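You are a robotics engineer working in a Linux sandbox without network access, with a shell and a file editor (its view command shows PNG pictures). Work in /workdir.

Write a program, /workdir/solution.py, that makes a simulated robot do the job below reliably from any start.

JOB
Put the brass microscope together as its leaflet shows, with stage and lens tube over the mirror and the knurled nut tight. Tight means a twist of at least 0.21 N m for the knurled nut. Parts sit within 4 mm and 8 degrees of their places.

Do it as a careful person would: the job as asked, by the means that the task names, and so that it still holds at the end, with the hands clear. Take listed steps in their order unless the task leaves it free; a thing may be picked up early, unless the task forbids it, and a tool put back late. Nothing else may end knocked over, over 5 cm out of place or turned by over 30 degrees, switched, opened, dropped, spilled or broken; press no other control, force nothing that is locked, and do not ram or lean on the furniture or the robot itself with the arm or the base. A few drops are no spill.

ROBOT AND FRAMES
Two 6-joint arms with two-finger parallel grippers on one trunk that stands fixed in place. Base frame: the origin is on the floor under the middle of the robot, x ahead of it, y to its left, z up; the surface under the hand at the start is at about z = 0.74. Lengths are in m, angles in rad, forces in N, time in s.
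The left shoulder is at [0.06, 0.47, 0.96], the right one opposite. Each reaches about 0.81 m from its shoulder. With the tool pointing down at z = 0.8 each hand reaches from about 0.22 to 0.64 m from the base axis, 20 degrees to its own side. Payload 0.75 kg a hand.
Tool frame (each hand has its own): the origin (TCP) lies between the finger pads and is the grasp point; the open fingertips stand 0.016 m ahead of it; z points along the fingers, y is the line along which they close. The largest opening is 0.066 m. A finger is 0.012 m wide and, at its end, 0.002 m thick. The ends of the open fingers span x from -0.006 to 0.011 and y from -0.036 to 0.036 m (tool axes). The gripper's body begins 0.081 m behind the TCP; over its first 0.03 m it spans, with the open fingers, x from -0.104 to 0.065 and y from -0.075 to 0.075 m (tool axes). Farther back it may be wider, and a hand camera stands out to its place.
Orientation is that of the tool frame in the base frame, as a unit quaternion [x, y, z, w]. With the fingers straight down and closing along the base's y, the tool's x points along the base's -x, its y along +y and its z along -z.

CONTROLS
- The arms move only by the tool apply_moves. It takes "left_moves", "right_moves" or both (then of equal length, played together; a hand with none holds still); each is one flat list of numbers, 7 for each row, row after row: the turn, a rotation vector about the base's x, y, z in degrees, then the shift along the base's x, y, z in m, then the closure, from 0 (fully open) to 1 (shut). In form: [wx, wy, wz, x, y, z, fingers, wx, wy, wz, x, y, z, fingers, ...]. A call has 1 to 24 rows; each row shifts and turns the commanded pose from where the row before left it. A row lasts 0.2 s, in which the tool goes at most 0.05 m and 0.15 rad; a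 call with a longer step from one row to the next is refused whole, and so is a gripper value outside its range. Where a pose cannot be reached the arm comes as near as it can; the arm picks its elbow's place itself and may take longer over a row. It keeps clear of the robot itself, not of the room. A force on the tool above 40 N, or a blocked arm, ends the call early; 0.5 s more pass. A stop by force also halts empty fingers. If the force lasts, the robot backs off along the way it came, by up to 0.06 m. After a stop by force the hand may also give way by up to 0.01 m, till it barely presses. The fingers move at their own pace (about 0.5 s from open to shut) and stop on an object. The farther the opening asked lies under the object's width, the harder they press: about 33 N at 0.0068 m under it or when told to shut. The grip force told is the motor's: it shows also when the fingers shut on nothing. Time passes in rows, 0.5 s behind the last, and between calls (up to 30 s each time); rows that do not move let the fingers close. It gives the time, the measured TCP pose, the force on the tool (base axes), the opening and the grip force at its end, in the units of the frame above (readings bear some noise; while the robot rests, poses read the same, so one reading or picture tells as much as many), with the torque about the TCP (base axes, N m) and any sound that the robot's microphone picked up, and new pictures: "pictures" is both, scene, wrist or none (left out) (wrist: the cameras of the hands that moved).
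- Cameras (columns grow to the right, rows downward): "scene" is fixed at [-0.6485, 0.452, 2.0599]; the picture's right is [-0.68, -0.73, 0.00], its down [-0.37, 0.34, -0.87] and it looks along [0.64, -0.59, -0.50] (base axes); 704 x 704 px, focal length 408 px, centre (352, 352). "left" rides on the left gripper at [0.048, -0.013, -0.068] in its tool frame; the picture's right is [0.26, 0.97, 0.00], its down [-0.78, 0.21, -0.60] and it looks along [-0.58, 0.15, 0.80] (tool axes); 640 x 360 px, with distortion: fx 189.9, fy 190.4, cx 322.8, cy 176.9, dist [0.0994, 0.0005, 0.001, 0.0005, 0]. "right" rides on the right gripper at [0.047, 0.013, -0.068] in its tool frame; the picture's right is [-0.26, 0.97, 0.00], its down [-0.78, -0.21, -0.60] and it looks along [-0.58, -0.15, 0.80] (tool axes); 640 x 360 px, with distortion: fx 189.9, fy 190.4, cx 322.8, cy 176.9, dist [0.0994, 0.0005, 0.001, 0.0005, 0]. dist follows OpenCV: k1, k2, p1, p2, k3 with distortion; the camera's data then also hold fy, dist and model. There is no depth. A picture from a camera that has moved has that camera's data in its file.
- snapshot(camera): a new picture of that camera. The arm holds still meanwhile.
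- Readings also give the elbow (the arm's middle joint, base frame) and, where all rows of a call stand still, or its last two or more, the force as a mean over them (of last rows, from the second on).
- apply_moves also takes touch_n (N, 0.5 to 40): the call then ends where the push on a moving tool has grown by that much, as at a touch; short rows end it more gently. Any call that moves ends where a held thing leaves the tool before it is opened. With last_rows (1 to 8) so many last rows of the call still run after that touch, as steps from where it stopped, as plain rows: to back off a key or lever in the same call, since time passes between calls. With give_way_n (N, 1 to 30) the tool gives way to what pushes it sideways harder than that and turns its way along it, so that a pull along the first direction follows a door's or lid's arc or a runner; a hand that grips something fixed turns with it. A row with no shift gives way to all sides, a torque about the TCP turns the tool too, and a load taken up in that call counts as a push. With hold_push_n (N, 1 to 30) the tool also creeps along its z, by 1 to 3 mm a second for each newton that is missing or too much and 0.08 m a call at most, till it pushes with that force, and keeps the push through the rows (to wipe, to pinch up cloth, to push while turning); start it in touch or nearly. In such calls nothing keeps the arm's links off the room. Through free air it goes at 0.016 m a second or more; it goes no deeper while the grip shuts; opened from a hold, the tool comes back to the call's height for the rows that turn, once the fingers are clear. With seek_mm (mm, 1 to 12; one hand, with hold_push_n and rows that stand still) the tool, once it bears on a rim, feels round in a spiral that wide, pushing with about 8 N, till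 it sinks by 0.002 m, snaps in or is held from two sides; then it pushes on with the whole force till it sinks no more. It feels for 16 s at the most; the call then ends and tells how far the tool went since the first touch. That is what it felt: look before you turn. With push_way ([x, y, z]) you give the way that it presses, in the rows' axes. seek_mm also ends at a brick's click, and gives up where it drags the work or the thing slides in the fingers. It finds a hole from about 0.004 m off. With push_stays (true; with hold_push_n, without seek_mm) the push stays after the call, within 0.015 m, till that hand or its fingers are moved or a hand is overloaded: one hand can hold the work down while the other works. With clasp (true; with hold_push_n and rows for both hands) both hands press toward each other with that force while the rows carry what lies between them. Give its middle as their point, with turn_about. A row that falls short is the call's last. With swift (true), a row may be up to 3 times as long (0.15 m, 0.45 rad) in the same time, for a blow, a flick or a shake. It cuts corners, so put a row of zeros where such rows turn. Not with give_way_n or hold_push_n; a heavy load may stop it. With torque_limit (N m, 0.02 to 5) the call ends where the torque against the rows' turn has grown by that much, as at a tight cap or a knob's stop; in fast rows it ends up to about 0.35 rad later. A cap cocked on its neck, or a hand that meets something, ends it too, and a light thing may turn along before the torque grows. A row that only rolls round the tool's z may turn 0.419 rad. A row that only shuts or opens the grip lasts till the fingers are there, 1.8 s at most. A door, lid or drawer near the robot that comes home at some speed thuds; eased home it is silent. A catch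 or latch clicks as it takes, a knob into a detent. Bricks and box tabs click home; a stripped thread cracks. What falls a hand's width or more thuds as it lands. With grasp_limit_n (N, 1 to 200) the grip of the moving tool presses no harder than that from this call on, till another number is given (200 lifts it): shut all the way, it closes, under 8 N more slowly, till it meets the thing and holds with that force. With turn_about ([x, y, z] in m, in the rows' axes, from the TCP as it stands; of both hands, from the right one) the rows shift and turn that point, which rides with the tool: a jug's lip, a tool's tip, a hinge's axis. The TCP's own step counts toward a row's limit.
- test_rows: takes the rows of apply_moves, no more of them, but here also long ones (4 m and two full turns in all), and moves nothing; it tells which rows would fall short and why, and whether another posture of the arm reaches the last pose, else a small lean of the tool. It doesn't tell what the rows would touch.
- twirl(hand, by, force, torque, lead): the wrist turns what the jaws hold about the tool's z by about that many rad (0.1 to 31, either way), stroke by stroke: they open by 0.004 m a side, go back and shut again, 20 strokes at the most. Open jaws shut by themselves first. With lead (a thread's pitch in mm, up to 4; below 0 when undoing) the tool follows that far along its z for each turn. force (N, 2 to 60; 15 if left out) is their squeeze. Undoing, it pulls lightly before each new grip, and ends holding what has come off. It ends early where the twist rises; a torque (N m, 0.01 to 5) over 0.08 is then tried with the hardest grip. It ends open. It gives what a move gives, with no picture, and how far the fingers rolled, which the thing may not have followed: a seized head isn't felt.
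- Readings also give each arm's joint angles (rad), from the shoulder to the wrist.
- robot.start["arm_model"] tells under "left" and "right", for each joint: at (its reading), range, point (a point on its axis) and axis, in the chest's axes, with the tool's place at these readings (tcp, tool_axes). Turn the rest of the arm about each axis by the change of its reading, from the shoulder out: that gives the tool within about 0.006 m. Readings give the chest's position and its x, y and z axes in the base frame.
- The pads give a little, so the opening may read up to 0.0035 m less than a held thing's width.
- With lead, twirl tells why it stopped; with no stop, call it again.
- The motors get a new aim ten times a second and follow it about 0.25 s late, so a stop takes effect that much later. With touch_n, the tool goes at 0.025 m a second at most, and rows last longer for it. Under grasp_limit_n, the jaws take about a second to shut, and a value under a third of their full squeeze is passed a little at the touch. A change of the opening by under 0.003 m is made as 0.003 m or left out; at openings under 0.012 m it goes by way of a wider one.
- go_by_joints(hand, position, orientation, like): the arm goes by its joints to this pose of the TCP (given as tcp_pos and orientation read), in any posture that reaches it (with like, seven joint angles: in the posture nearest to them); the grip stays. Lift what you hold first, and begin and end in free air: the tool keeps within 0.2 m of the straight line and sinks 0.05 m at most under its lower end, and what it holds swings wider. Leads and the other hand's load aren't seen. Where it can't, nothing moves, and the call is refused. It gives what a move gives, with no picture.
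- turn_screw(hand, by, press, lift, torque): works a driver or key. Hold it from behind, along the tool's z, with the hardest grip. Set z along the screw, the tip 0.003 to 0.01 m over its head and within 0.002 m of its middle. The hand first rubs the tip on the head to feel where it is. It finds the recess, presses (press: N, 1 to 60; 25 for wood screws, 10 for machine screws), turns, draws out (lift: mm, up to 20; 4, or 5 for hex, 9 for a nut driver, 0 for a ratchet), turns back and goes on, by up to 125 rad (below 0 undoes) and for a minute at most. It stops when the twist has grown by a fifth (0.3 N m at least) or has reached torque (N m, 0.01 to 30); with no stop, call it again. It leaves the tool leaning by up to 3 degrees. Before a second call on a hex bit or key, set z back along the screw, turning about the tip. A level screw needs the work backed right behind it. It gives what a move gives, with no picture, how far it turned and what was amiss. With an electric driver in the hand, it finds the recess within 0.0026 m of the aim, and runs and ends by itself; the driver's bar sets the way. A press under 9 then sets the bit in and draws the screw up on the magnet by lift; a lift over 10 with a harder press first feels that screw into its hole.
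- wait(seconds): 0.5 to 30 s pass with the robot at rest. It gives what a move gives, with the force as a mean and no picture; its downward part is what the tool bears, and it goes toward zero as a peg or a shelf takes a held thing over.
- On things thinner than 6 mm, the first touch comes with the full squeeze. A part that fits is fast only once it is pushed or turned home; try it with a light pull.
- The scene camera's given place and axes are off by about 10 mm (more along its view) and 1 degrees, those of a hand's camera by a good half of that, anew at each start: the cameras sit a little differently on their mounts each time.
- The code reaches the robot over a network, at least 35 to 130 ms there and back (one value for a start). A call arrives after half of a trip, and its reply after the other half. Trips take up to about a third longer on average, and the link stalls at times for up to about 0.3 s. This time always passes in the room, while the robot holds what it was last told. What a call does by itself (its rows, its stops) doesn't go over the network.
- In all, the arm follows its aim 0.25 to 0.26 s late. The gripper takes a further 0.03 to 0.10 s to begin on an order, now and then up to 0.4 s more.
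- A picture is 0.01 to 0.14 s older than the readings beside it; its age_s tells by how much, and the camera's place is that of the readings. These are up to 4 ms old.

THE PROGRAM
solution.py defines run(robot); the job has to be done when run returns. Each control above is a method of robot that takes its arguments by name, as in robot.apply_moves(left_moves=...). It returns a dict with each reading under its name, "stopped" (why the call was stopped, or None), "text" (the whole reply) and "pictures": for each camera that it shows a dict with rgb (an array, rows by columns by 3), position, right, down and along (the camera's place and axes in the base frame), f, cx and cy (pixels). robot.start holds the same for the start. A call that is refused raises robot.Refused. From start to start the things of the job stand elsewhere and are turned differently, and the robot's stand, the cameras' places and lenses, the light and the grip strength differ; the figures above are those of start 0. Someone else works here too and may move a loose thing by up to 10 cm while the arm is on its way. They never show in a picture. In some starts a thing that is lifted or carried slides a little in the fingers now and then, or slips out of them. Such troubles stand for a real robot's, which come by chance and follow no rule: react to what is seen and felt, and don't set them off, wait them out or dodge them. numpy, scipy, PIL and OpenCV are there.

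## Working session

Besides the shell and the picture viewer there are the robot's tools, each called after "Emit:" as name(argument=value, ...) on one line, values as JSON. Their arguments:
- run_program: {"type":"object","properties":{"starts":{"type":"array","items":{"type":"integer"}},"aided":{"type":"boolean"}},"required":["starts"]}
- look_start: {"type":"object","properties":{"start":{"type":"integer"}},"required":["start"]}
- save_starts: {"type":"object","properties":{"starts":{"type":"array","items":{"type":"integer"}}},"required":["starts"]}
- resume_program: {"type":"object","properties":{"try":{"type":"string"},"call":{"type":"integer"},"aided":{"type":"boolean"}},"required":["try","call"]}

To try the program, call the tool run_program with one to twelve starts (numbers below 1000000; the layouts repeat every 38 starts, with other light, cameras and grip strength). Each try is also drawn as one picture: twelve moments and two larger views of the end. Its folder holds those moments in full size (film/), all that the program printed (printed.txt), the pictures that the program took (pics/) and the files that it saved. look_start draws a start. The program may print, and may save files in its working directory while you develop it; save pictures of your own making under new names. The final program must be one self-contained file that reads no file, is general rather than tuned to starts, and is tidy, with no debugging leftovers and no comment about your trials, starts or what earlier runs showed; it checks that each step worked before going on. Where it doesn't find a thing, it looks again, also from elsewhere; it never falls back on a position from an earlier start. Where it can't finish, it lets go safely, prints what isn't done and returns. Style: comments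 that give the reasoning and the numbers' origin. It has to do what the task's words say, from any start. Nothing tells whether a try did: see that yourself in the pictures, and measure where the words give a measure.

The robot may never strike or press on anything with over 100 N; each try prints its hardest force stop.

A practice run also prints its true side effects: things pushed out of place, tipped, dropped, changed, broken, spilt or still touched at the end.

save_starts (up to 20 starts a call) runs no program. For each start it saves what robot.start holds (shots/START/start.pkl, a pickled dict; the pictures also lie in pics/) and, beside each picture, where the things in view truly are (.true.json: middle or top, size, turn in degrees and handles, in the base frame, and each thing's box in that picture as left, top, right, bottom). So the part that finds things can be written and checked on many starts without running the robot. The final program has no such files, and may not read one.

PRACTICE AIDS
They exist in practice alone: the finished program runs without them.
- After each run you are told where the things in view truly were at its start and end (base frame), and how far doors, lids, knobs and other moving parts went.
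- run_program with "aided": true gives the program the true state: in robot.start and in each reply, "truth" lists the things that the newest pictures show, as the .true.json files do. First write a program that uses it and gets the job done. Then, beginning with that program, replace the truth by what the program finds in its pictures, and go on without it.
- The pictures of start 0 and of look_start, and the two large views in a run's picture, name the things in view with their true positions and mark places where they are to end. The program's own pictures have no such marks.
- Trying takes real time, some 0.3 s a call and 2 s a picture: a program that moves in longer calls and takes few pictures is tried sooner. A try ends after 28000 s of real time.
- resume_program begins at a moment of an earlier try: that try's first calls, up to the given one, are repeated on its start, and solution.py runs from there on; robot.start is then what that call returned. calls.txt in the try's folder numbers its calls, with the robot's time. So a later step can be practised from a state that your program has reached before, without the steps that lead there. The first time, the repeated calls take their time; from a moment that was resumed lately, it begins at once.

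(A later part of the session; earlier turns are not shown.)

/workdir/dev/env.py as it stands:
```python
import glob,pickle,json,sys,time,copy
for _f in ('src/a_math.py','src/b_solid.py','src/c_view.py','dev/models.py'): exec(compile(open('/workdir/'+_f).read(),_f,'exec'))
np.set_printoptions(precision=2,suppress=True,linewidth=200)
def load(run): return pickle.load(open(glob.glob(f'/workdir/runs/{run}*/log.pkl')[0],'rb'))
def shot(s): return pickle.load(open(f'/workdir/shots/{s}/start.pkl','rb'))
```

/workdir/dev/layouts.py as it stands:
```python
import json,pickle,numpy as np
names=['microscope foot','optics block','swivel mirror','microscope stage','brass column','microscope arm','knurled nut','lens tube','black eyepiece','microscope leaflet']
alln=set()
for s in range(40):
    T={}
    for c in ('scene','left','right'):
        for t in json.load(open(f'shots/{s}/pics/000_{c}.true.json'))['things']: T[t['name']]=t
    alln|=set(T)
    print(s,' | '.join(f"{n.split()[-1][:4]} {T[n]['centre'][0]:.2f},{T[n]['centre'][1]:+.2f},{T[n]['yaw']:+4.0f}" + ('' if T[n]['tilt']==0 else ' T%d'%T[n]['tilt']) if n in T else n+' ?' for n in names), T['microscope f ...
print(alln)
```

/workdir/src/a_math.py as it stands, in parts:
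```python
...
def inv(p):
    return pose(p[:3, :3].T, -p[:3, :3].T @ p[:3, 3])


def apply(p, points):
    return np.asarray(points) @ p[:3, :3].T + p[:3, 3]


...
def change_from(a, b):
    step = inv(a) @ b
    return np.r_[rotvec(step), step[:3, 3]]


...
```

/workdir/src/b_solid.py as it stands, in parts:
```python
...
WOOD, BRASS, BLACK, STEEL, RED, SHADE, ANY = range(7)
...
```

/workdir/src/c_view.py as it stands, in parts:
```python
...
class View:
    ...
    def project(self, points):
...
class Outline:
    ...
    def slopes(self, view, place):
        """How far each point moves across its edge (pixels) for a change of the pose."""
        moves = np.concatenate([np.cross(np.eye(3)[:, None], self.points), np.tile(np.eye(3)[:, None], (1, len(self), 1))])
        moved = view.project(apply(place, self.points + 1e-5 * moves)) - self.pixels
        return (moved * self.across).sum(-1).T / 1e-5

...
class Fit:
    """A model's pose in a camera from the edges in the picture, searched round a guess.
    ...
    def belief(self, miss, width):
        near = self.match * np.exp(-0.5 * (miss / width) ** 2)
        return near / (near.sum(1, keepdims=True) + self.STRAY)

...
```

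View /workdir/start0/pics/000_scene.png

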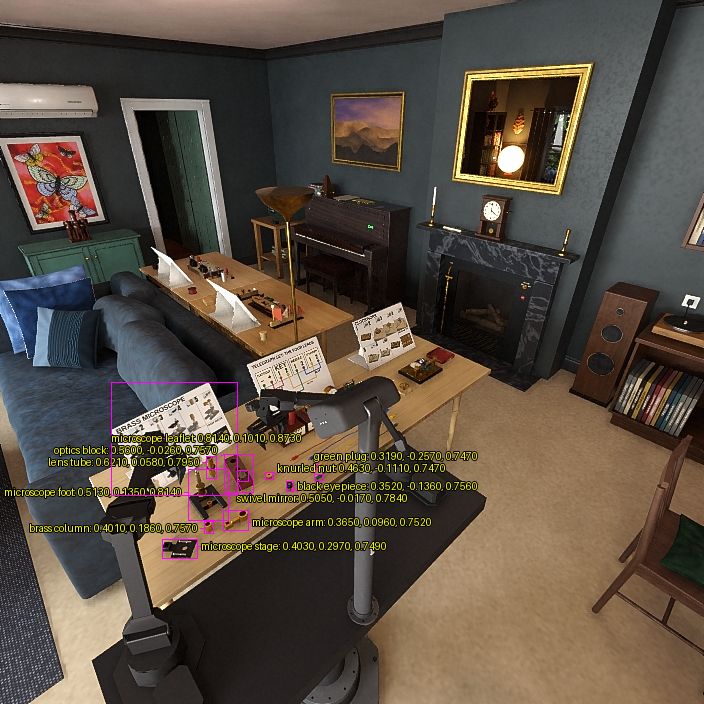

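```bash
cd /workdir; python3 dev/layouts.py; cat dev/logpics.py dev/e3.py; ls start0/pics
```

```text
0 foot 0.51,+0.14, -90 | bloc 0.56,-0.03, -99 | mirr 0.51,-0.02, -84 | stag 0.40,+0.30, -45 | colu 0.40,+0.19,+155 | arm 0.36,+0.10,  -6 | nut 0.46,-0.11, -24 | tube 0.62,+0.06,  -2 | eyep 0.35,-0.14,+139 | leaf 0.81,+0.10, -84 [0.74, 0.888]
1 foot 0.46,+0.09, -90 | bloc 0.52,-0.11,-111 | mirr 0.47,-0.09, -96 | stag 0.32,+0.23, +80 | colu 0.28,-0.15,  -2 | arm 0.51,+0.23, -90 | nut 0.33,-0.01,+139 | tube 0.26,+0.12,+111 | eyep 0.31,-0.22,-130 | microscope leaflet ? [0.74, 0.888]
2 foot 0.41,+0.09, -90 | bloc 0.48,-0.12, -72 | mirr 0.43,-0.14, -57 | stag 0.35,+0.30,+134 | colu 0.40,+0.20,-122 | arm 0.48,+0.27,-146 | nut 0.26,+0.09, -38 | tube 0.32,-0.16, +64 | eyep 0.50,-0.01, -49 | leaf 0.71,+0.05, -97 [0.74, 0.888]
3 foot 0.41,+0.14, -90 | bloc 0.41,-0.07, -71 | mirr 0.36,-0.08, -56 | stag 0.44,+0.29,+122 | colu 0.29,+0.14, +97 | arm 0.55,+0.17,+162 | knurled nut ? | tube 0.28,-0.08,-109 | eyep 0.28,+0.03,  -7 | leaf 0.73,+0.03, -97 [0.74, 0.888]
4 foot 0.51,-0.01, -90 | bloc 0.40,-0.18, -92 | mirr 0.34,-0.18, -77 | stag 0.46,+0.13, +24 | colu 0.68,-0.22, -25 | arm 0.37,-0.07,+123 | nut 0.33,+0.14, -53 | tube 0.52,-0.19, -65 | eyep 0.40,-0.26,+153 | microscope leaflet ? [0.74, 0.888]
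5 foot 0.46,-0.01, -90 | bloc 0.48,-0.24, -86 | mirr 0.43,-0.24, -71 | stag 0.34,+0.17,+147 | colu 0.45,-0.16, -60 | arm 0.50,+0.15,+174 | nut 0.34,-0.36,-118 | tube 0.34,+0.04,-149 | black eyepiece ? | leaf 0.76,+0.04, -87 [0.74, 0.888]
6 foot 0.46,+0.09, -90 | bloc 0.53,-0.12, -93 | mirr 0.47,-0.12, -78 | stag 0.34,+0.28,-130 | colu 0.58,+0.10, -20 | arm 0.54,+0.22, -44 | nut 0.27,+0.13, -52 | tube 0.35,+0.13, -62 | eyep 0.46,+0.18,+142 | microscope leaflet ? [0.74, 0.888]
7 foot 0.41,-0.01, -90 | bloc 0.52,-0.20, -96 | mirr 0.46,-0.19, -81 | stag 0.56,-0.01,-104 | colu 0.29,-0.02, -28 | arm 0.56,+0.12, -64 | nut 0.37,-0.24,  -6 | tube 0.27,-0.30, +28 | eyep 0.29,-0.08, -22 | microscope leaflet ? [0.74, 0.888]
8 foot 0.46,+0.09, -90 | bloc 0.46,-0.02, -91 | mirr 0.41,-0.02, -76 | stag 0.30,+0.16,+135 | colu 0.27,-0.21, -62 | arm 0.59,+0.26, +62 | nut 0.39,-0.13, -95 | tube 0.59,-0.12,  +8 | eyep 0.62,-0.03,-117 | leaf 0.78,+0.07, -95 [0.74, 0.888]
9 foot 0.51,+0.14, -90 | bloc 0.39,-0.01,-116 | mirr 0.34,+0.02,-101 | stag 0.47,+0.34,-142 | colu 0.35,+0.24,-155 | arm 0.64,+0.23,-106 | nut 0.32,-0.15, +75 | tube 0.54,+0.01, +31 | eyep 0.48,+0.22,  +6 | microscope leaflet ? [0.74, 0.888]
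10 foot 0.56,+0.04, -90 | bloc 0.54,-0.12, -93 | mirr 0.48,-0.12, -78 | stag 0.42,+0.21,  -1 | colu 0.45,+0.02, -86 | arm 0.55,+0.19, +15 | nut 0.45,-0.05,+171 | tube 0.64,-0.24,-117 | eyep 0.37,+0.12,-119 | microscope leaflet ? [0.74, 0.888]
11 foot 0.46,+0.14, -90 | bloc 0.40,-0.02, -79 | mirr 0.35,-0.03, -64 | stag 0.52,+0.25,-100 | colu 0.28,+0.20,-127 | arm 0.58,-0.04, +40 | nut 0.26,+0.02,-137 | tube 0.28,-0.17,+175 | eyep 0.35,-0.09, +70 | microscope leaflet ? [0.74, 0.888]
12 foot 0.46,+0.18, -90 | bloc 0.51,+0.00, -80 | mirr 0.46,-0.01, -65 | stag 0.31,+0.34, +22 | colu 0.61,+0.20,-100 | arm 0.56,+0.29, +60 | nut 0.33,-0.09, +69 | tube 0.36,+0.10,  +8 | eyep 0.43,+0.09,-135 | leaf 0.79,+0.12, -89 [0.74, 0.888]
13 foot 0.46,-0.01, -90 | bloc 0.40,-0.16, -82 | mirr 0.34,-0.17, -67 | stag 0.32,+0.14, +88 | colu 0.36,-0.07, +80 | arm 0.59,+0.02,-109 | nut 0.29,+0.01,-128 | tube 0.60,-0.10,+121 | eyep 0.30,-0.25,+153 | microscope leaflet ? [0.74, 0.888]
14 foot 0.51,+0.09, -90 | bloc 0.48,-0.07, -93 | mirr 0.42,-0.07, -78 | stag 0.47,+0.23,+166 | colu 0.36,+0.26, -79 | arm 0.61,+0.30,-153 | nut 0.52,-0.21,-166 | tube 0.58,-0.08, -69 | eyep 0.33,-0.16,  +2 | microscope leaflet ? [0.74, 0.888]
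15 foot 0.46,+0.04, -90 | bloc 0.41,-0.12,-115 | mirr 0.36,-0.10,-100 | stag 0.32,+0.13, -97 | colu 0.49,+0.13, +74 | arm 0.35,+0.26,+139 | nut 0.31,+0.04, -70 | tube 0.59,-0.07,-131 | eyep 0.47,-0.23,+170 | leaf 0.74,+0.03, -88 [0.74, 0.888]
16 foot 0.46,+0.04, -90 | bloc 0.50,-0.11, -66 | mirr 0.45,-0.13, -51 | stag 0.31,+0.13,-122 | colu 0.36,-0.20,-149 | arm 0.46,+0.21, -13 | nut 0.36,-0.10, +96 | tube 0.60,+0.04, -14 | black eyepiece ? | leaf 0.75,+0.11, -89 [0.74, 0.888]
17 foot 0.46,+0.14, -90 | bloc 0.47,-0.06, -96 | mirr 0.41,-0.05, -81 | stag 0.33,+0.29, -43 | colu 0.57,+0.11, -80 | arm 0.58,+0.27, +13 | nut 0.35,-0.20,-107 | tube 0.31,-0.01, -47 | eyep 0.57,+0.02, +15 | leaf 0.73,+0.10, -88 [0.74, 0.888]
18 foot 0.46,+0.09, -90 | bloc 0.58,-0.10, -88 | mirr 0.52,-0.11, -73 | stag 0.43,+0.28, +11 | colu 0.58,+0.09, -92 | arm 0.58,+0.25,-178 | nut 0.34,+0.12,-125 | tube 0.30,-0.16, +78 | eyep 0.56,+0.16, -59 | microscope leaflet ? [0.74, 0.888]
19 foot 0.46,+0.18, -90 | bloc 0.55,+0.02, -83 | mirr 0.50,+0.01, -68 | stag 0.44,+0.37,-169 | colu 0.34,-0.12,-177 | arm 0.60,+0.36,-140 | nut 0.57,-0.13, -51 | tube 0.32,+0.06,-177 | eyep 0.33,-0.04,  -7 | microscope leaflet ? [0.74, 0.888]
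20 foot 0.51,+0.04, -90 | bloc 0.46,-0.12, -95 | mirr 0.41,-0.11, -80 | stag 0.44,+0.21,-118 | colu 0.32,-0.14, +41 | arm 0.61,+0.14,+122 | nut 0.36,-0.04,+162 | tube 0.37,-0.27,+141 | eyep 0.65,-0.08,+172 | microscope leaflet ? [0.74, 0.888]
21 foot 0.46,-0.01, -90 | bloc 0.45,-0.18, -90 | mirr 0.39,-0.18, -75 | stag 0.30,+0.14, -32 | colu 0.30,-0.05,+117 | arm 0.37,-0.11, +90 | nut 0.35,-0.03,+164 | tube 0.57,-0.19,+173 | eyep 0.57,+0.05,+160 | leaf 0.78,-0.14, -97 [0.74, 0.888]
22 foot 0.46,+0.09, -90 | bloc 0.56,-0.09, -81 | mirr 0.51,-0.10, -66 | stag 0.43,+0.30,-159 | colu 0.42,-0.06, -68 | arm 0.38,+0.19,+111 | nut 0.56,-0.00,-157 | tube 0.28,-0.04, -89 | eyep 0.38,-0.18, +75 | microscope leaflet ? [0.74, 0.888]
23 foot 0.46,+0.04, -90 | bloc 0.48,-0.08, -94 | mirr 0.42,-0.08, -79 | stag 0.37,+0.16,-108 | colu 0.32,+0.03,+110 | arm 0.53,+0.21, +38 | nut 0.30,-0.17, -42 | tube 0.59,-0.21, +24 | eyep 0.52,+0.11,+180 | microscope leaflet ? [0.74, 0.888]
24 foot 0.51,+0.04, -90 | bloc 0.48,-0.10,-105 | mirr 0.42,-0.08, -90 | stag 0.41,+0.20,-111 | colu 0.31,+0.20,+127 | arm 0.53,+0.22, +40 | nut 0.36,-0.20, +98 | tube 0.35,-0.02, +52 | eyep 0.37,-0.28, -97 | microscope leaflet ? [0.74, 0.888]
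25 foot 0.46,-0.01, -90 | bloc 0.45,-0.21, -53 | mirr 0.40,-0.25, -38 | stag 0.39,+0.19, -29 | colu 0.34,-0.11, +85 | arm 0.54,+0.17,-178 | nut 0.35,+0.05, +92 | tube 0.60,-0.10,-119 | eyep 0.29,+0.05,-180 | microscope leaflet ? [0.74, 0.888]
26 foot 0.51,+0.14, -90 | bloc 0.56,-0.09,-112 | mirr 0.51,-0.06, -97 | stag 0.46,+0.31, -96 | colu 0.31,-0.16,  -1 | arm 0.65,+0.29, -41 | nut 0.37,+0.13,+102 | tube 0.64,+0.07,-122 | eyep 0.38,-0.06,-118 | microscope leaflet ? [0.74, 0.888]
27 foot 0.41,-0.01, -90 | bloc 0.36,-0.20, -71 | mirr 0.31,-0.22, -56 | stag 0.30,+0.17, +53 | colu 0.27,+0.04, -66 | arm 0.55,+0.17, +57 | nut 0.49,-0.18,+158 | tube 0.28,-0.11, +10 | eyep 0.50,+0.07,  +0 | leaf 0.71,-0.01, -89 [0.74, 0.888]
28 foot 0.51,+0.09, -90 | bloc 0.44,-0.11, -91 | mirr 0.38,-0.11, -76 | stag 0.37,+0.20, -34 | colu 0.63,+0.12, +96 | arm 0.50,+0.24, -23 | nut 0.30,-0.02,+121 | tube 0.40,-0.02,-128 | eyep 0.64,-0.09,+126 | microscope leaflet ? [0.74, 0.888]
29 foot 0.46,+0.09, -90 | bloc 0.54,-0.09, -92 | mirr 0.48,-0.09, -77 | stag 0.37,+0.28,+155 | colu 0.63,-0.17,-153 | arm 0.53,+0.30, -89 | nut 0.31,+0.02,-177 | tube 0.33,-0.09, +59 | eyep 0.42,-0.20, +46 | microscope leaflet ? [0.74, 0.888]
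30 foot 0.46,+0.18, -90 | bloc 0.53,+0.01, -91 | mirr 0.48,+0.01, -76 | stag 0.31,+0.28,  +3 | colu 0.28,+0.04, +76 | arm 0.48,+0.31, +57 | nut 0.60,-0.07,-160 | tube 0.60,+0.29, -73 | eyep 0.55,+0.06, -88 | leaf 0.75,+0.22, -88 [0.74, 0.888]
31 foot 0.46,+0.04, -90 | bloc 0.48,-0.18, -86 | mirr 0.42,-0.19, -71 | stag 0.44,+0.18,-157 | colu 0.27,-0.19, +12 | arm 0.60,+0.18, -66 | nut 0.36,-0.05,  +3 | lens tube ? | eyep 0.43,-0.08, +32 | microscope leaflet ? [0.74, 0.888]
32 foot 0.56,+0.04, -90 | bloc 0.50,-0.10, -71 | mirr 0.45,-0.12, -56 | stag 0.70,+0.20,-143 | colu 0.43,-0.23,+118 | arm 0.56,+0.16, -22 | nut 0.46,+0.16,-120 | tube 0.41,+0.00, +69 | eyep 0.67,-0.10, -66 | microscope leaflet ? [0.74, 0.888]
33 foot 0.46,+0.04, -90 | bloc 0.56,-0.15, -94 | mirr 0.50,-0.15, -79 | stag 0.31,+0.01,-168 | colu 0.36,+0.10,+154 | arm 0.50,+0.16,-124 | nut 0.49,-0.06,  +5 | tube 0.33,-0.26, +50 | eyep 0.56,-0.08,+145 | microscope leaflet ? [0.74, 0.888]
34 foot 0.46,+0.14, -90 | bloc 0.46,-0.08, -88 | mirr 0.40,-0.08, -73 | stag 0.46,+0.32,-174 | colu 0.40,+0.00,+139 | arm 0.31,+0.08, +27 | nut 0.33,+0.20, -30 | tube 0.29,-0.08,+110 | eyep 0.60,+0.03,  +6 | leaf 0.74,+0.13, -93 [0.74, 0.888]
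35 foot 0.51,+0.14, -90 | bloc 0.59,-0.05, -70 | mirr 0.54,-0.07, -55 | stag 0.39,+0.33, +66 | colu 0.39,+0.19, -33 | arm 0.64,+0.24,-151 | nut 0.46,-0.12,+155 | tube 0.33,+0.13,+141 | eyep 0.38,+0.07,  -3 | microscope leaflet ? [0.74, 0.888]
36 foot 0.41,+0.25, -45 | bloc 0.49,+0.12, -37 | mirr 0.46,+0.08, -22 | stag 0.30,+0.12,-131 | colu 0.57,+0.22,+152 | arm 0.31,+0.45,+103 | nut 0.38,-0.01, +22 | tube 0.46,-0.07, -72 | eyep 0.54,-0.03, +36 | leaf 0.66,+0.41, -45 [0.74, 0.888]
37 foot 0.51,+0.09, -90 | bloc 0.63,-0.11,-115 | mirr 0.58,-0.08,-100 | stag 0.40,+0.30, -60 | colu 0.35,-0.18,+143 | arm 0.66,+0.16,-115 | nut 0.36,-0.06,+121 | tube 0.34,+0.04,-138 | eyep 0.54,+0.21, +35 | microscope leaflet ? [0.74, 0.888]
38 foot 0.51,+0.14, -90 | bloc 0.56,-0.03, -99 | mirr 0.51,-0.02, -84 | stag 0.40,+0.30, -45 | colu 0.40,+0.19,+155 | arm 0.36,+0.10,  -6 | nut 0.46,-0.11, -24 | tube 0.62,+0.06,  -2 | eyep 0.35,-0.14,+139 | microscope leaflet ? [0.74, 0.888]
39 foot 0.46,+0.09, -90 | bloc 0.52,-0.11,-111 | mirr 0.47,-0.09, -96 | stag 0.32,+0.23, +80 | colu 0.28,-0.15,  -2 | arm 0.51,+0.23, -89 | nut 0.33,-0.01,+139 | tube 0.26,+0.12,+111 | eyep 0.31,-0.22,-130 | microscope leaflet ? [0.74, 0.888]
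{'microscope stage', 'red plug', 'microscope arm', 'optics block', 'telegraph set', 'brass column', 'black eyepiece', 'swivel mirror', 'green plug', 'knurled nut', 'blue plug', 'microscope foot', 'lens tube', 'microscope leaflet', 'yellow plug'}
import sys,pickle,cv2,numpy as np,re
# usage: logpics.py run out cols scale tagregex [crop x0 y0 x1 y1]
run,out,cols,scale,pat=sys.argv[1],sys.argv[2],int(sys.argv[3]),float(sys.argv[4]),sys.argv[5]
crop=[int(a) for a in sys.argv[6:10]]
L=pickle.load(open(f'runs/{run}/log.pkl','rb')); ims=[]
for i,e in enumerate(L):
    for c,p in e[2].get('pictures',{}).items():
        name=f'{i} {c} {e[3]}'
        if c!='scene' and re.search(pat,name):
            im=p['rgb'][...,::-1].copy()
            if crop: im=im[crop[1]:crop[3],crop[0]:crop[2]]
            im=cv2.resize(im,None,fx=scale,fy=scale,interpolation=cv2.INTER_CUBIC if scale>=1 else cv2.INTER_AREA)
            cv2.putText(im,name,(3,14),0,0.5,(0,255,0),1); ims.append(im)
h,w=ims[0].shape[:2]; rows=(len(ims)+cols-1)//cols
M=np.zeros((rows*h,cols*w,3),np.uint8)
for k,i in enumerate(ims): M[k//cols*h:k//cols*h+h,k%cols*w:k%cols*w+w]=i
cv2.imwrite(out,M); print(len(ims))
def run(robot):
    d=Dev(robot); T=d.T
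    try: work(d,T)
    finally: d.save()
def work(d,T):
    HOME={'left':[0.30,0.32,1.0],'right':[0.28,-0.32,1.0]}
    def show(h,name,p,yaw,spin):
        o='left' if h=='right' else 'right'; s=SIDE[h]
        d.tag=name; p=np.array(p,float)
        if d.over(h,p+[0,0,0.04],ori(0,yaw),g=0,pic='wrist',still=1) is None: return
        d.settle(h,p+[0,0,0.04]); d.line(h,d.cmd[h][0]-[0,0,0.04],step=0.02,still=1); d.settle(h,p); d.snap(h)
        back=d.cmd[h]
        d.grip(h,1.0,grasp_limit_n=20,still=3,pic='wrist')
        S=np.array([0.30,-0.03*s,0.97])
        d.over(h,S,ori(0,0),zs=0.97,pic='wrist')
        for tilt,dist,dz,ys in ((54,0.045,0.012,spin),(30,0.03,-0.02,spin[:2]),(85,0.04,-0.005,spin[:1])):
            hd=-s*90
            R=ori(tilt,hd); f=np.array([0,-s*1.0,0])
            q=S-f*dist+[0,0,dz-0.03]
            if not okq(ik(o,q,R)): print('no view',tilt); continue
            d.joint(o,q-f*0.08,R,say=False); d.line(o,q,R)
            for y in ys:
                d.joint(h,S,ori(0,y),say=False); d.snap(o)
            d.line(o,q-f*0.08,R,say=False)
        d.joint(o,HOME[o],ori(),say=False)
        d.over(h,back[0]+[0,0,0.03],back[1],zs=0.97); d.line(h,back[0],step=0.01,still=2)
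        d.grip(h,0.0,still=2); d.line(h,back[0]+[0,0,0.06]); d.over(h,HOME[h],ori(),zs=0.97)
    for h in HOME: d.joint(h,HOME[h],ori())
    def c(n,dz=0): return np.array(T[n]['centre'])+[0,0,dz]
    def along(n,dy):
        a=np.radians(T[n]['yaw']); return c(n)+dy*np.array([-np.sin(a),np.cos(a),0])
    def wrap(a): return (a+90)%180-90
    show('right','mirror',c('swivel mirror',0.016),wrap(T['swivel mirror']['yaw']+90),[0,45,90,-45])
    show('left','stage',along('microscope stage',0.04)+[0,0,0.012],wrap(T['microscope stage']['yaw']+90),[0,45,-45])
    show('left','column',c('brass column',0.016),0,[0,30])
    show('left','arm',along('microscope arm',0.032)+[0,0,0.012],wrap(T['microscope arm']['yaw']+90),[0,45,-45])
    show('left','nut',c('knurled nut',0.014),0,[0,30])
    show('right','tube',c('lens tube',0.045),0,[0,30])
    # is the foot loose?
    d.tag='foot'; p=along('microscope foot',0.045); p[2]=0.87
    d.over('left',p+[0,0,0.05],ori(0,0),g=0,pic='wrist',zs=0.97); d.settle('left',p+[0,0,0.05]); d.line('left',d.cmd['left'][0]-[0,0,0.05],step=0.02,still=1); d.settle('left',p); d.snap('left')
    d.grip('left',1.0,grasp_limit_n=200,still=3,pic='wrist')
    for k in range(5): d.line('left',d.cmd['left'][0]+[0,0,0.01],still=3); print(d.T['microscope foot'])
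    d.snap('left')
    d.line('left',d.cmd['left'][0]+[-0.06,0.03,0],still=3,pic='wrist'); print(d.T['microscope foot'])
    for k in range(5): d.line('left',d.cmd['left'][0]-[0,0,0.01],still=3); print(d.T['microscope foot'])
    d.grip('left',0.0,still=2); d.line('left',d.cmd['left'][0]+[0,0,0.08],pic='wrist')
000_left.json
000_left.png
000_right.json
000_right.png
000_scene.json
000_scene.png
```

```bash
cd /workdir; python3 dev/logpics.py 007_start2 pics/m1.png 3 1 'mirror'; python3 dev/logpics.py 007_start2 pics/m2.png 3 1 'foot|tube'
```

```text
11
15
```

View /workdir/pics/m1.png

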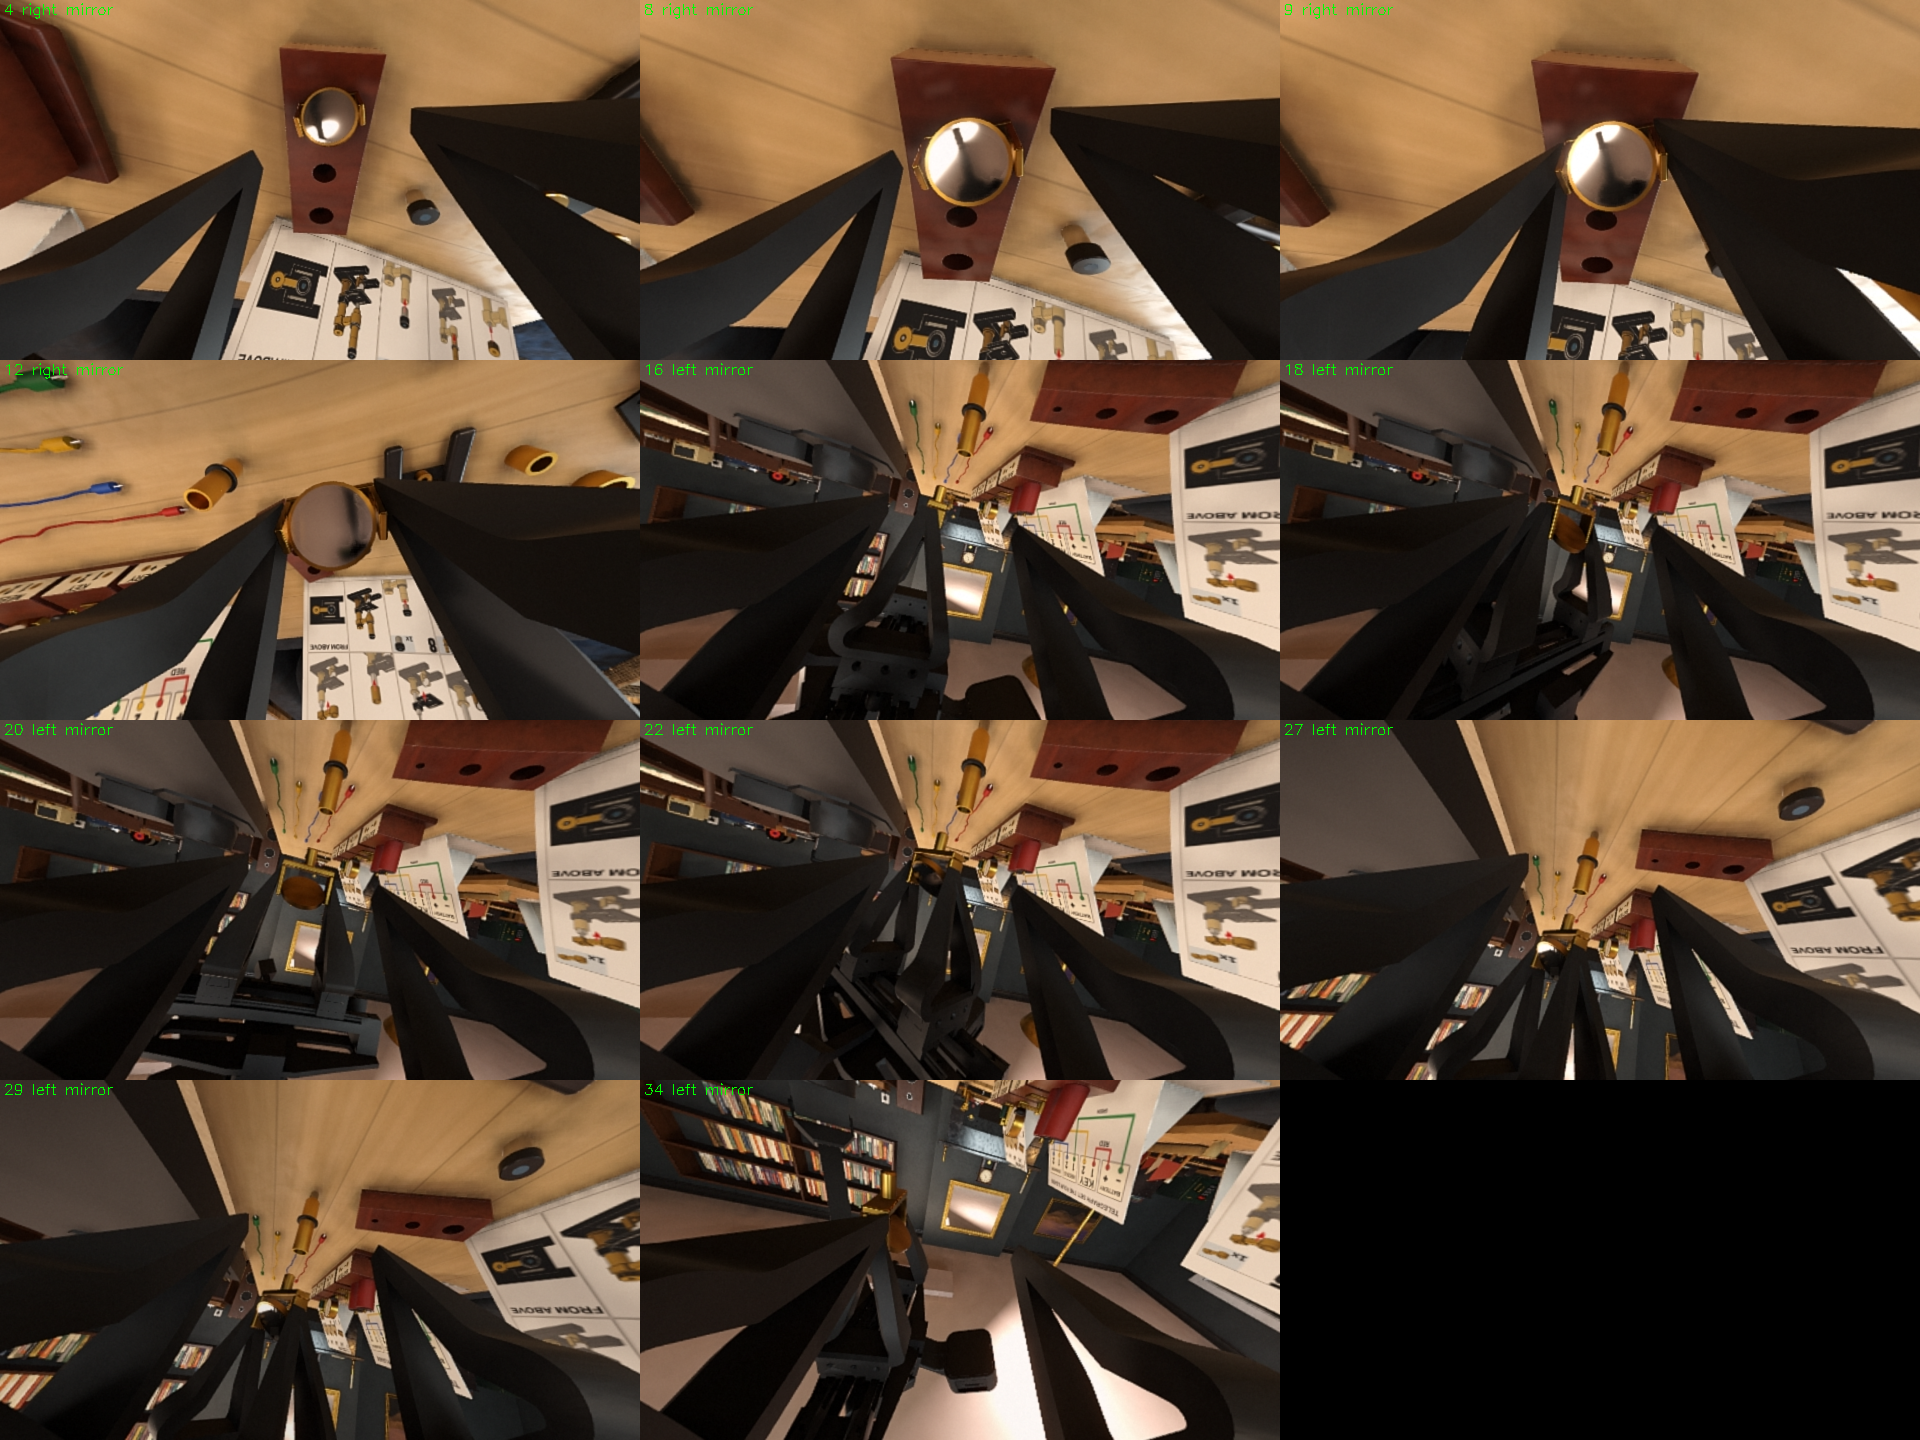

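View /workdir/pics/m2.png

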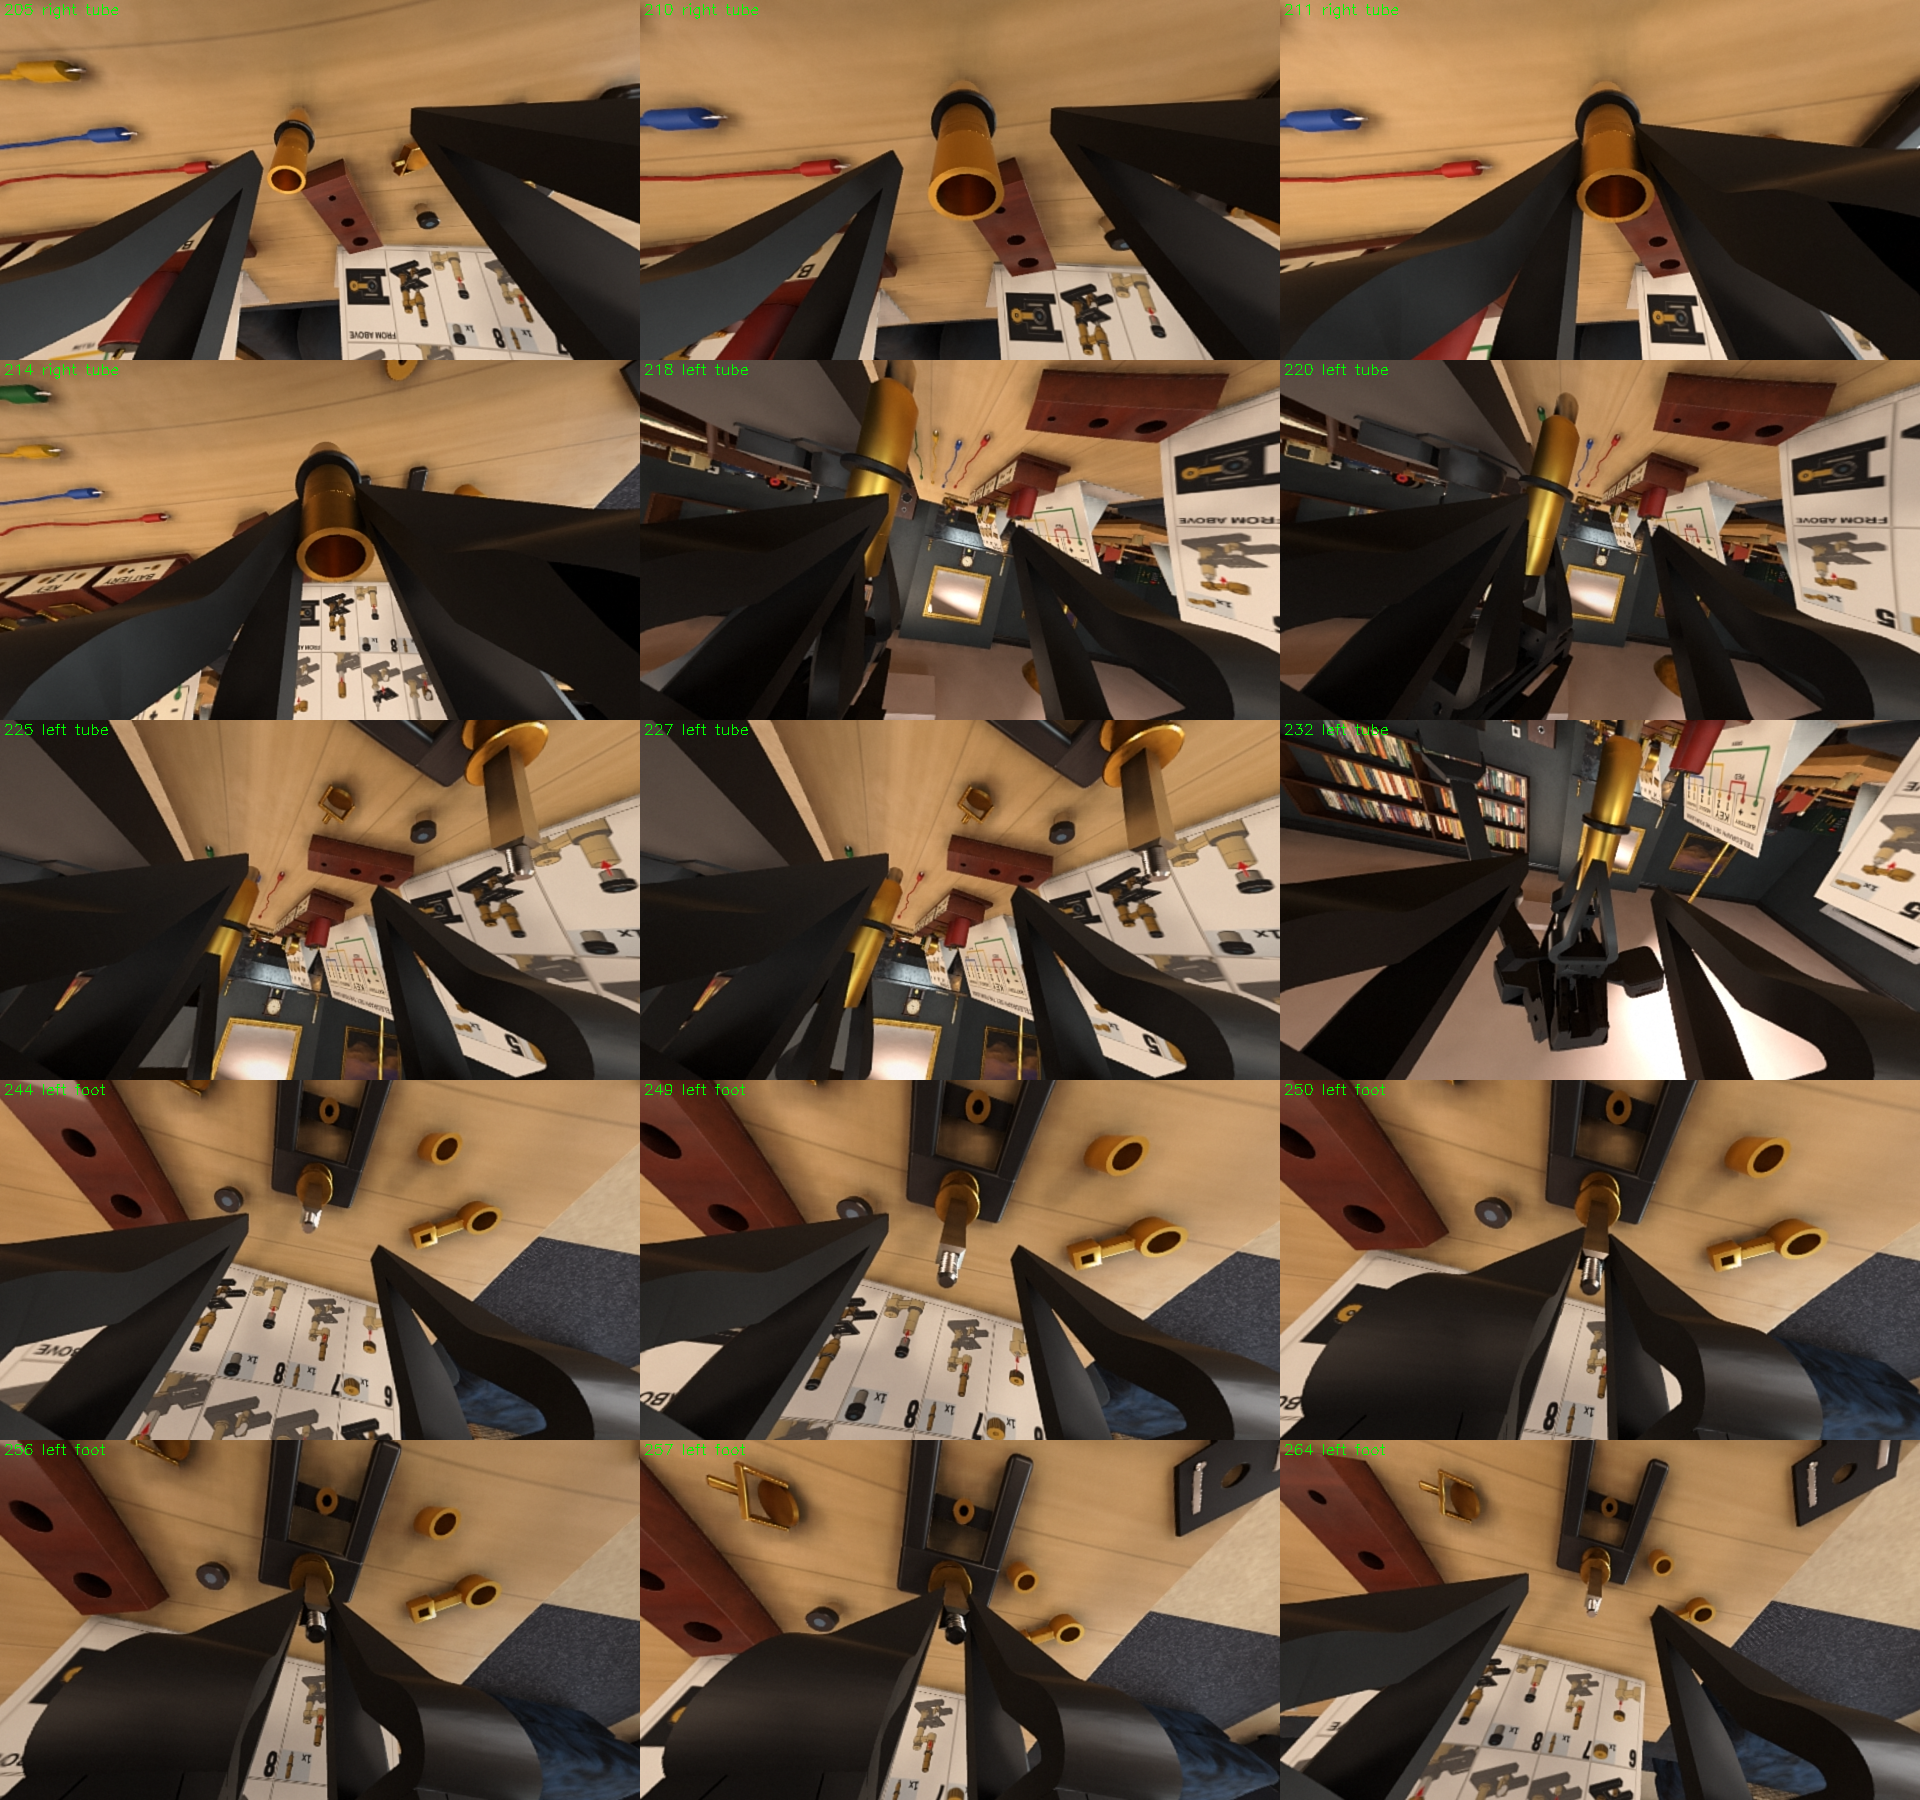

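```bash
cd /workdir; cat > dev/dims.py <<'EOF'
# joint fit of model dimensions and per-view poses
def pts(solids,ol):
    out=np.zeros((len(ol),3))
    for k,s in enumerate(solids):
        for hole,h in enumerate((s.hull,s.hole)):
            m=(ol.tags[:,0]==k)&(ol.tags[:,1]==hole)
            if m.any(): out[m]=h.points[ol.tags[m,2]]*(1-ol.part[m,None])+h.points[ol.tags[m,3]]*ol.part[m,None]
    return out
def fitdims(make,p,free,obs,iters=4,sig=2.0,minscore=0.3,p0=None,verbose=True,fitkw={}):
    """obs: dicts view, guess, cov, [arg], [others], [behind]"""
    p=dict(p); p0=p0 or dict(p)
    for it in range(iters):
        cache={}
        def mk(arg,k):
            if (arg,k) not in cache: cache[arg,k]=make(dict(p,**({k:p[k]+0.05} if k else {})),arg)
            return cache[arg,k]
        H=np.eye(len(free))/sig**2; b=np.array([p0[k]-p[k] for k in free])/sig**2; sc=[]
        for o in obs:
            S=mk(o.get('arg'),None)
            f=Fit(o['view'],S,o['guess'],o['cov'],o.get('others',()),o.get('behind',WOOD),**fitkw); o['fit']=f; sc.append(f.score)
            if f.score<minscore: continue
            ol=f.outline; v=o['view']; base=v.project(apply(f.place,ol.points))
            Jd=np.array([((v.project(apply(f.place,pts(mk(o.get('arg'),k),ol)))-base)*ol.across).sum(1)/0.05 for k in free]).T
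            wd=max(0.7,2.0-0.4*it)
            bel=f.belief(f.miss,wd); w=bel.sum(1); r=(bel*f.miss).sum(1)/np.maximum(w,1e-9); w=w*f.share/0.5**2
            A=(f.slopes.T*w)@f.slopes+np.linalg.inv(o['cov']); B=(f.slopes.T*w)@Jd
            g=(f.slopes.T*w)@r+np.linalg.inv(o['cov'])@change_from(f.place,o['guess'])
            H+=(Jd.T*w)@Jd-B.T@np.linalg.solve(A,B); b+=(Jd.T*w)@r-B.T@np.linalg.solve(A,g)
        d=np.linalg.solve(H,b); sd=np.sqrt(np.diag(np.linalg.inv(H)))
        for k,x in zip(free,d): p[k]=round(float(p[k]+np.clip(1.3*x,-2,2)),2)
        if verbose: print(it,'score %.3f'%np.mean(sc),' '.join(f'{k}={p[k]}' for k in free),flush=True)
    print('sd',' '.join(f'{k}={s:.2f}' for k,s in zip(free,sd)))
    return p
EOF
cat > /tmp/t.py <<'EOF'
exec(open('/workdir/dev/env.py').read())
# median pictures of the fingers for both cameras in one run
L=load('007')
for h in ('left','right'):
    ims=[e[2]['pictures'][h]['rgb'] for e in L if h in e[2].get('pictures',{}) and e[2].get(h+'_finger_gap',0)>0.065]
    print(h,len(ims))
    m=np.percentile(np.array(ims),75,axis=0)
    im=(255*(m[...,::-1]/255.)**0.5).astype(np.uint8)
    cv2.imwrite(f'/workdir/pics/f_{h}.png',cv2.resize(im,None,fx=2,fy=2,interpolation=cv2.INTER_CUBIC))
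a=[cv2.imread(f'/workdir/pics/f_{h}.png') for h in ('left','right')]
cv2.imwrite('/workdir/pics/f.png',np.vstack(a))
print([ (i,[k for k in e[2].get('pictures',{})],e[3],e[2].get('left_finger_gap'),e[2].get('right_finger_gap')) for i,e in enumerate(L) if e[2].get('pictures')])
EOF
python3 /tmp/t.py
```

```text
left 7
right 3
[(0, ['scene', 'right', 'left'], '', 0.066, 0.066), (4, ['right'], 'mirror', 0.066, 0.066), (8, ['right'], 'mirror', None, None), (9, ['right'], 'mirror', 0.066, 0.0385), (12, ['right'], 'mirror', 0.066, 0.0385), (16, ['left'], 'mirror', None, None), (18, ['left'], 'mirror', None, None), (20, ['left'], 'mirror', None, None), (22, ['left'], 'mirror', None, None), (27, ['left'], 'mirror', None, None), (29, ['left'], 'mirror', None, None), (34, ['left'], 'mirror', None, None), (46, ['left'], 'stage', 0.066, 0.066), (49, ['left'], 'stage', None, None), (50, ['left'], 'stage', 0.0, 0.066), (53, ['left'], 'stage', 0.0, 0.066), (57, ['right'], 'stage', None, None), (59, ['right'], 'stage', None, None), (61, ['right'], 'stage', None, None), (66, ['right'], 'stage', None, None), (68, ['right'], 'stage', None, None), (73, ['right'], 'stage', None, None), (85, ['left'], 'column', 0.0655, 0.066), (91, ['left'], 'column', None, None), (92, ['left'], 'column', 0.0226, 0.066), (95, ['left'], 'column', 0.0226, 0.066), (99, ['right'], 'column', None, None), (101, ['right'], 'column', None, None), (106, ['right'], 'column', None, None), (108, ['right'], 'column', None, None), (113, ['right'], 'column', None, None), (125, ['left'], 'arm', 0.066, 0.066), (130, ['left'], 'arm', None, None), (131, ['left'], 'arm', 0.0255, 0.066), (134, ['left'], 'arm', 0.0255, 0.066), (138, ['right'], 'arm', None, None), (140, ['right'], 'arm', None, None), (142, ['right'], 'arm', None,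 None), (147, ['right'], 'arm', None, None), (149, ['right'], 'arm', None, None), (154, ['right'], 'arm', None, None), (166, ['left'], 'nut', 0.0655, 0.066), (171, ['left'], 'nut', None, None), (172, ['left'], 'nut', 0.0283, 0.066), (175, ['left'], 'nut', 0.0, 0.066), (179, ['right'], 'nut', None, None), (181, ['right'], 'nut', None, None), (186, ['right'], 'nut', None, None), (188, ['right'], 'nut', None, None), (193, ['right'], 'nut', None, None), (205, ['right'], 'tube', 0.066, 0.066), (210, ['right'], 'tube', None, None), (211, ['right'], 'tube', 0.066, 0.0234), (214, ['right'], 'tube', 0.066, 0.0234), (218, ['left'], 'tube', None, None), (220, ['left'], 'tube', None, None), (225, ['left'], 'tube', None, None), (227, ['left'], 'tube', None, None), (232, ['left'], 'tube', None, None), (244, ['left'], 'foot', 0.066, 0.066), (249, ['left'], 'foot', None, None), (250, ['left'], 'foot', 0.012, 0.066), (256, ['left'], 'foot', None, None), (257, ['left'], 'foot', 0.0117, 0.066), (264, ['left'], 'foot', 0.066, 0.066)]
```

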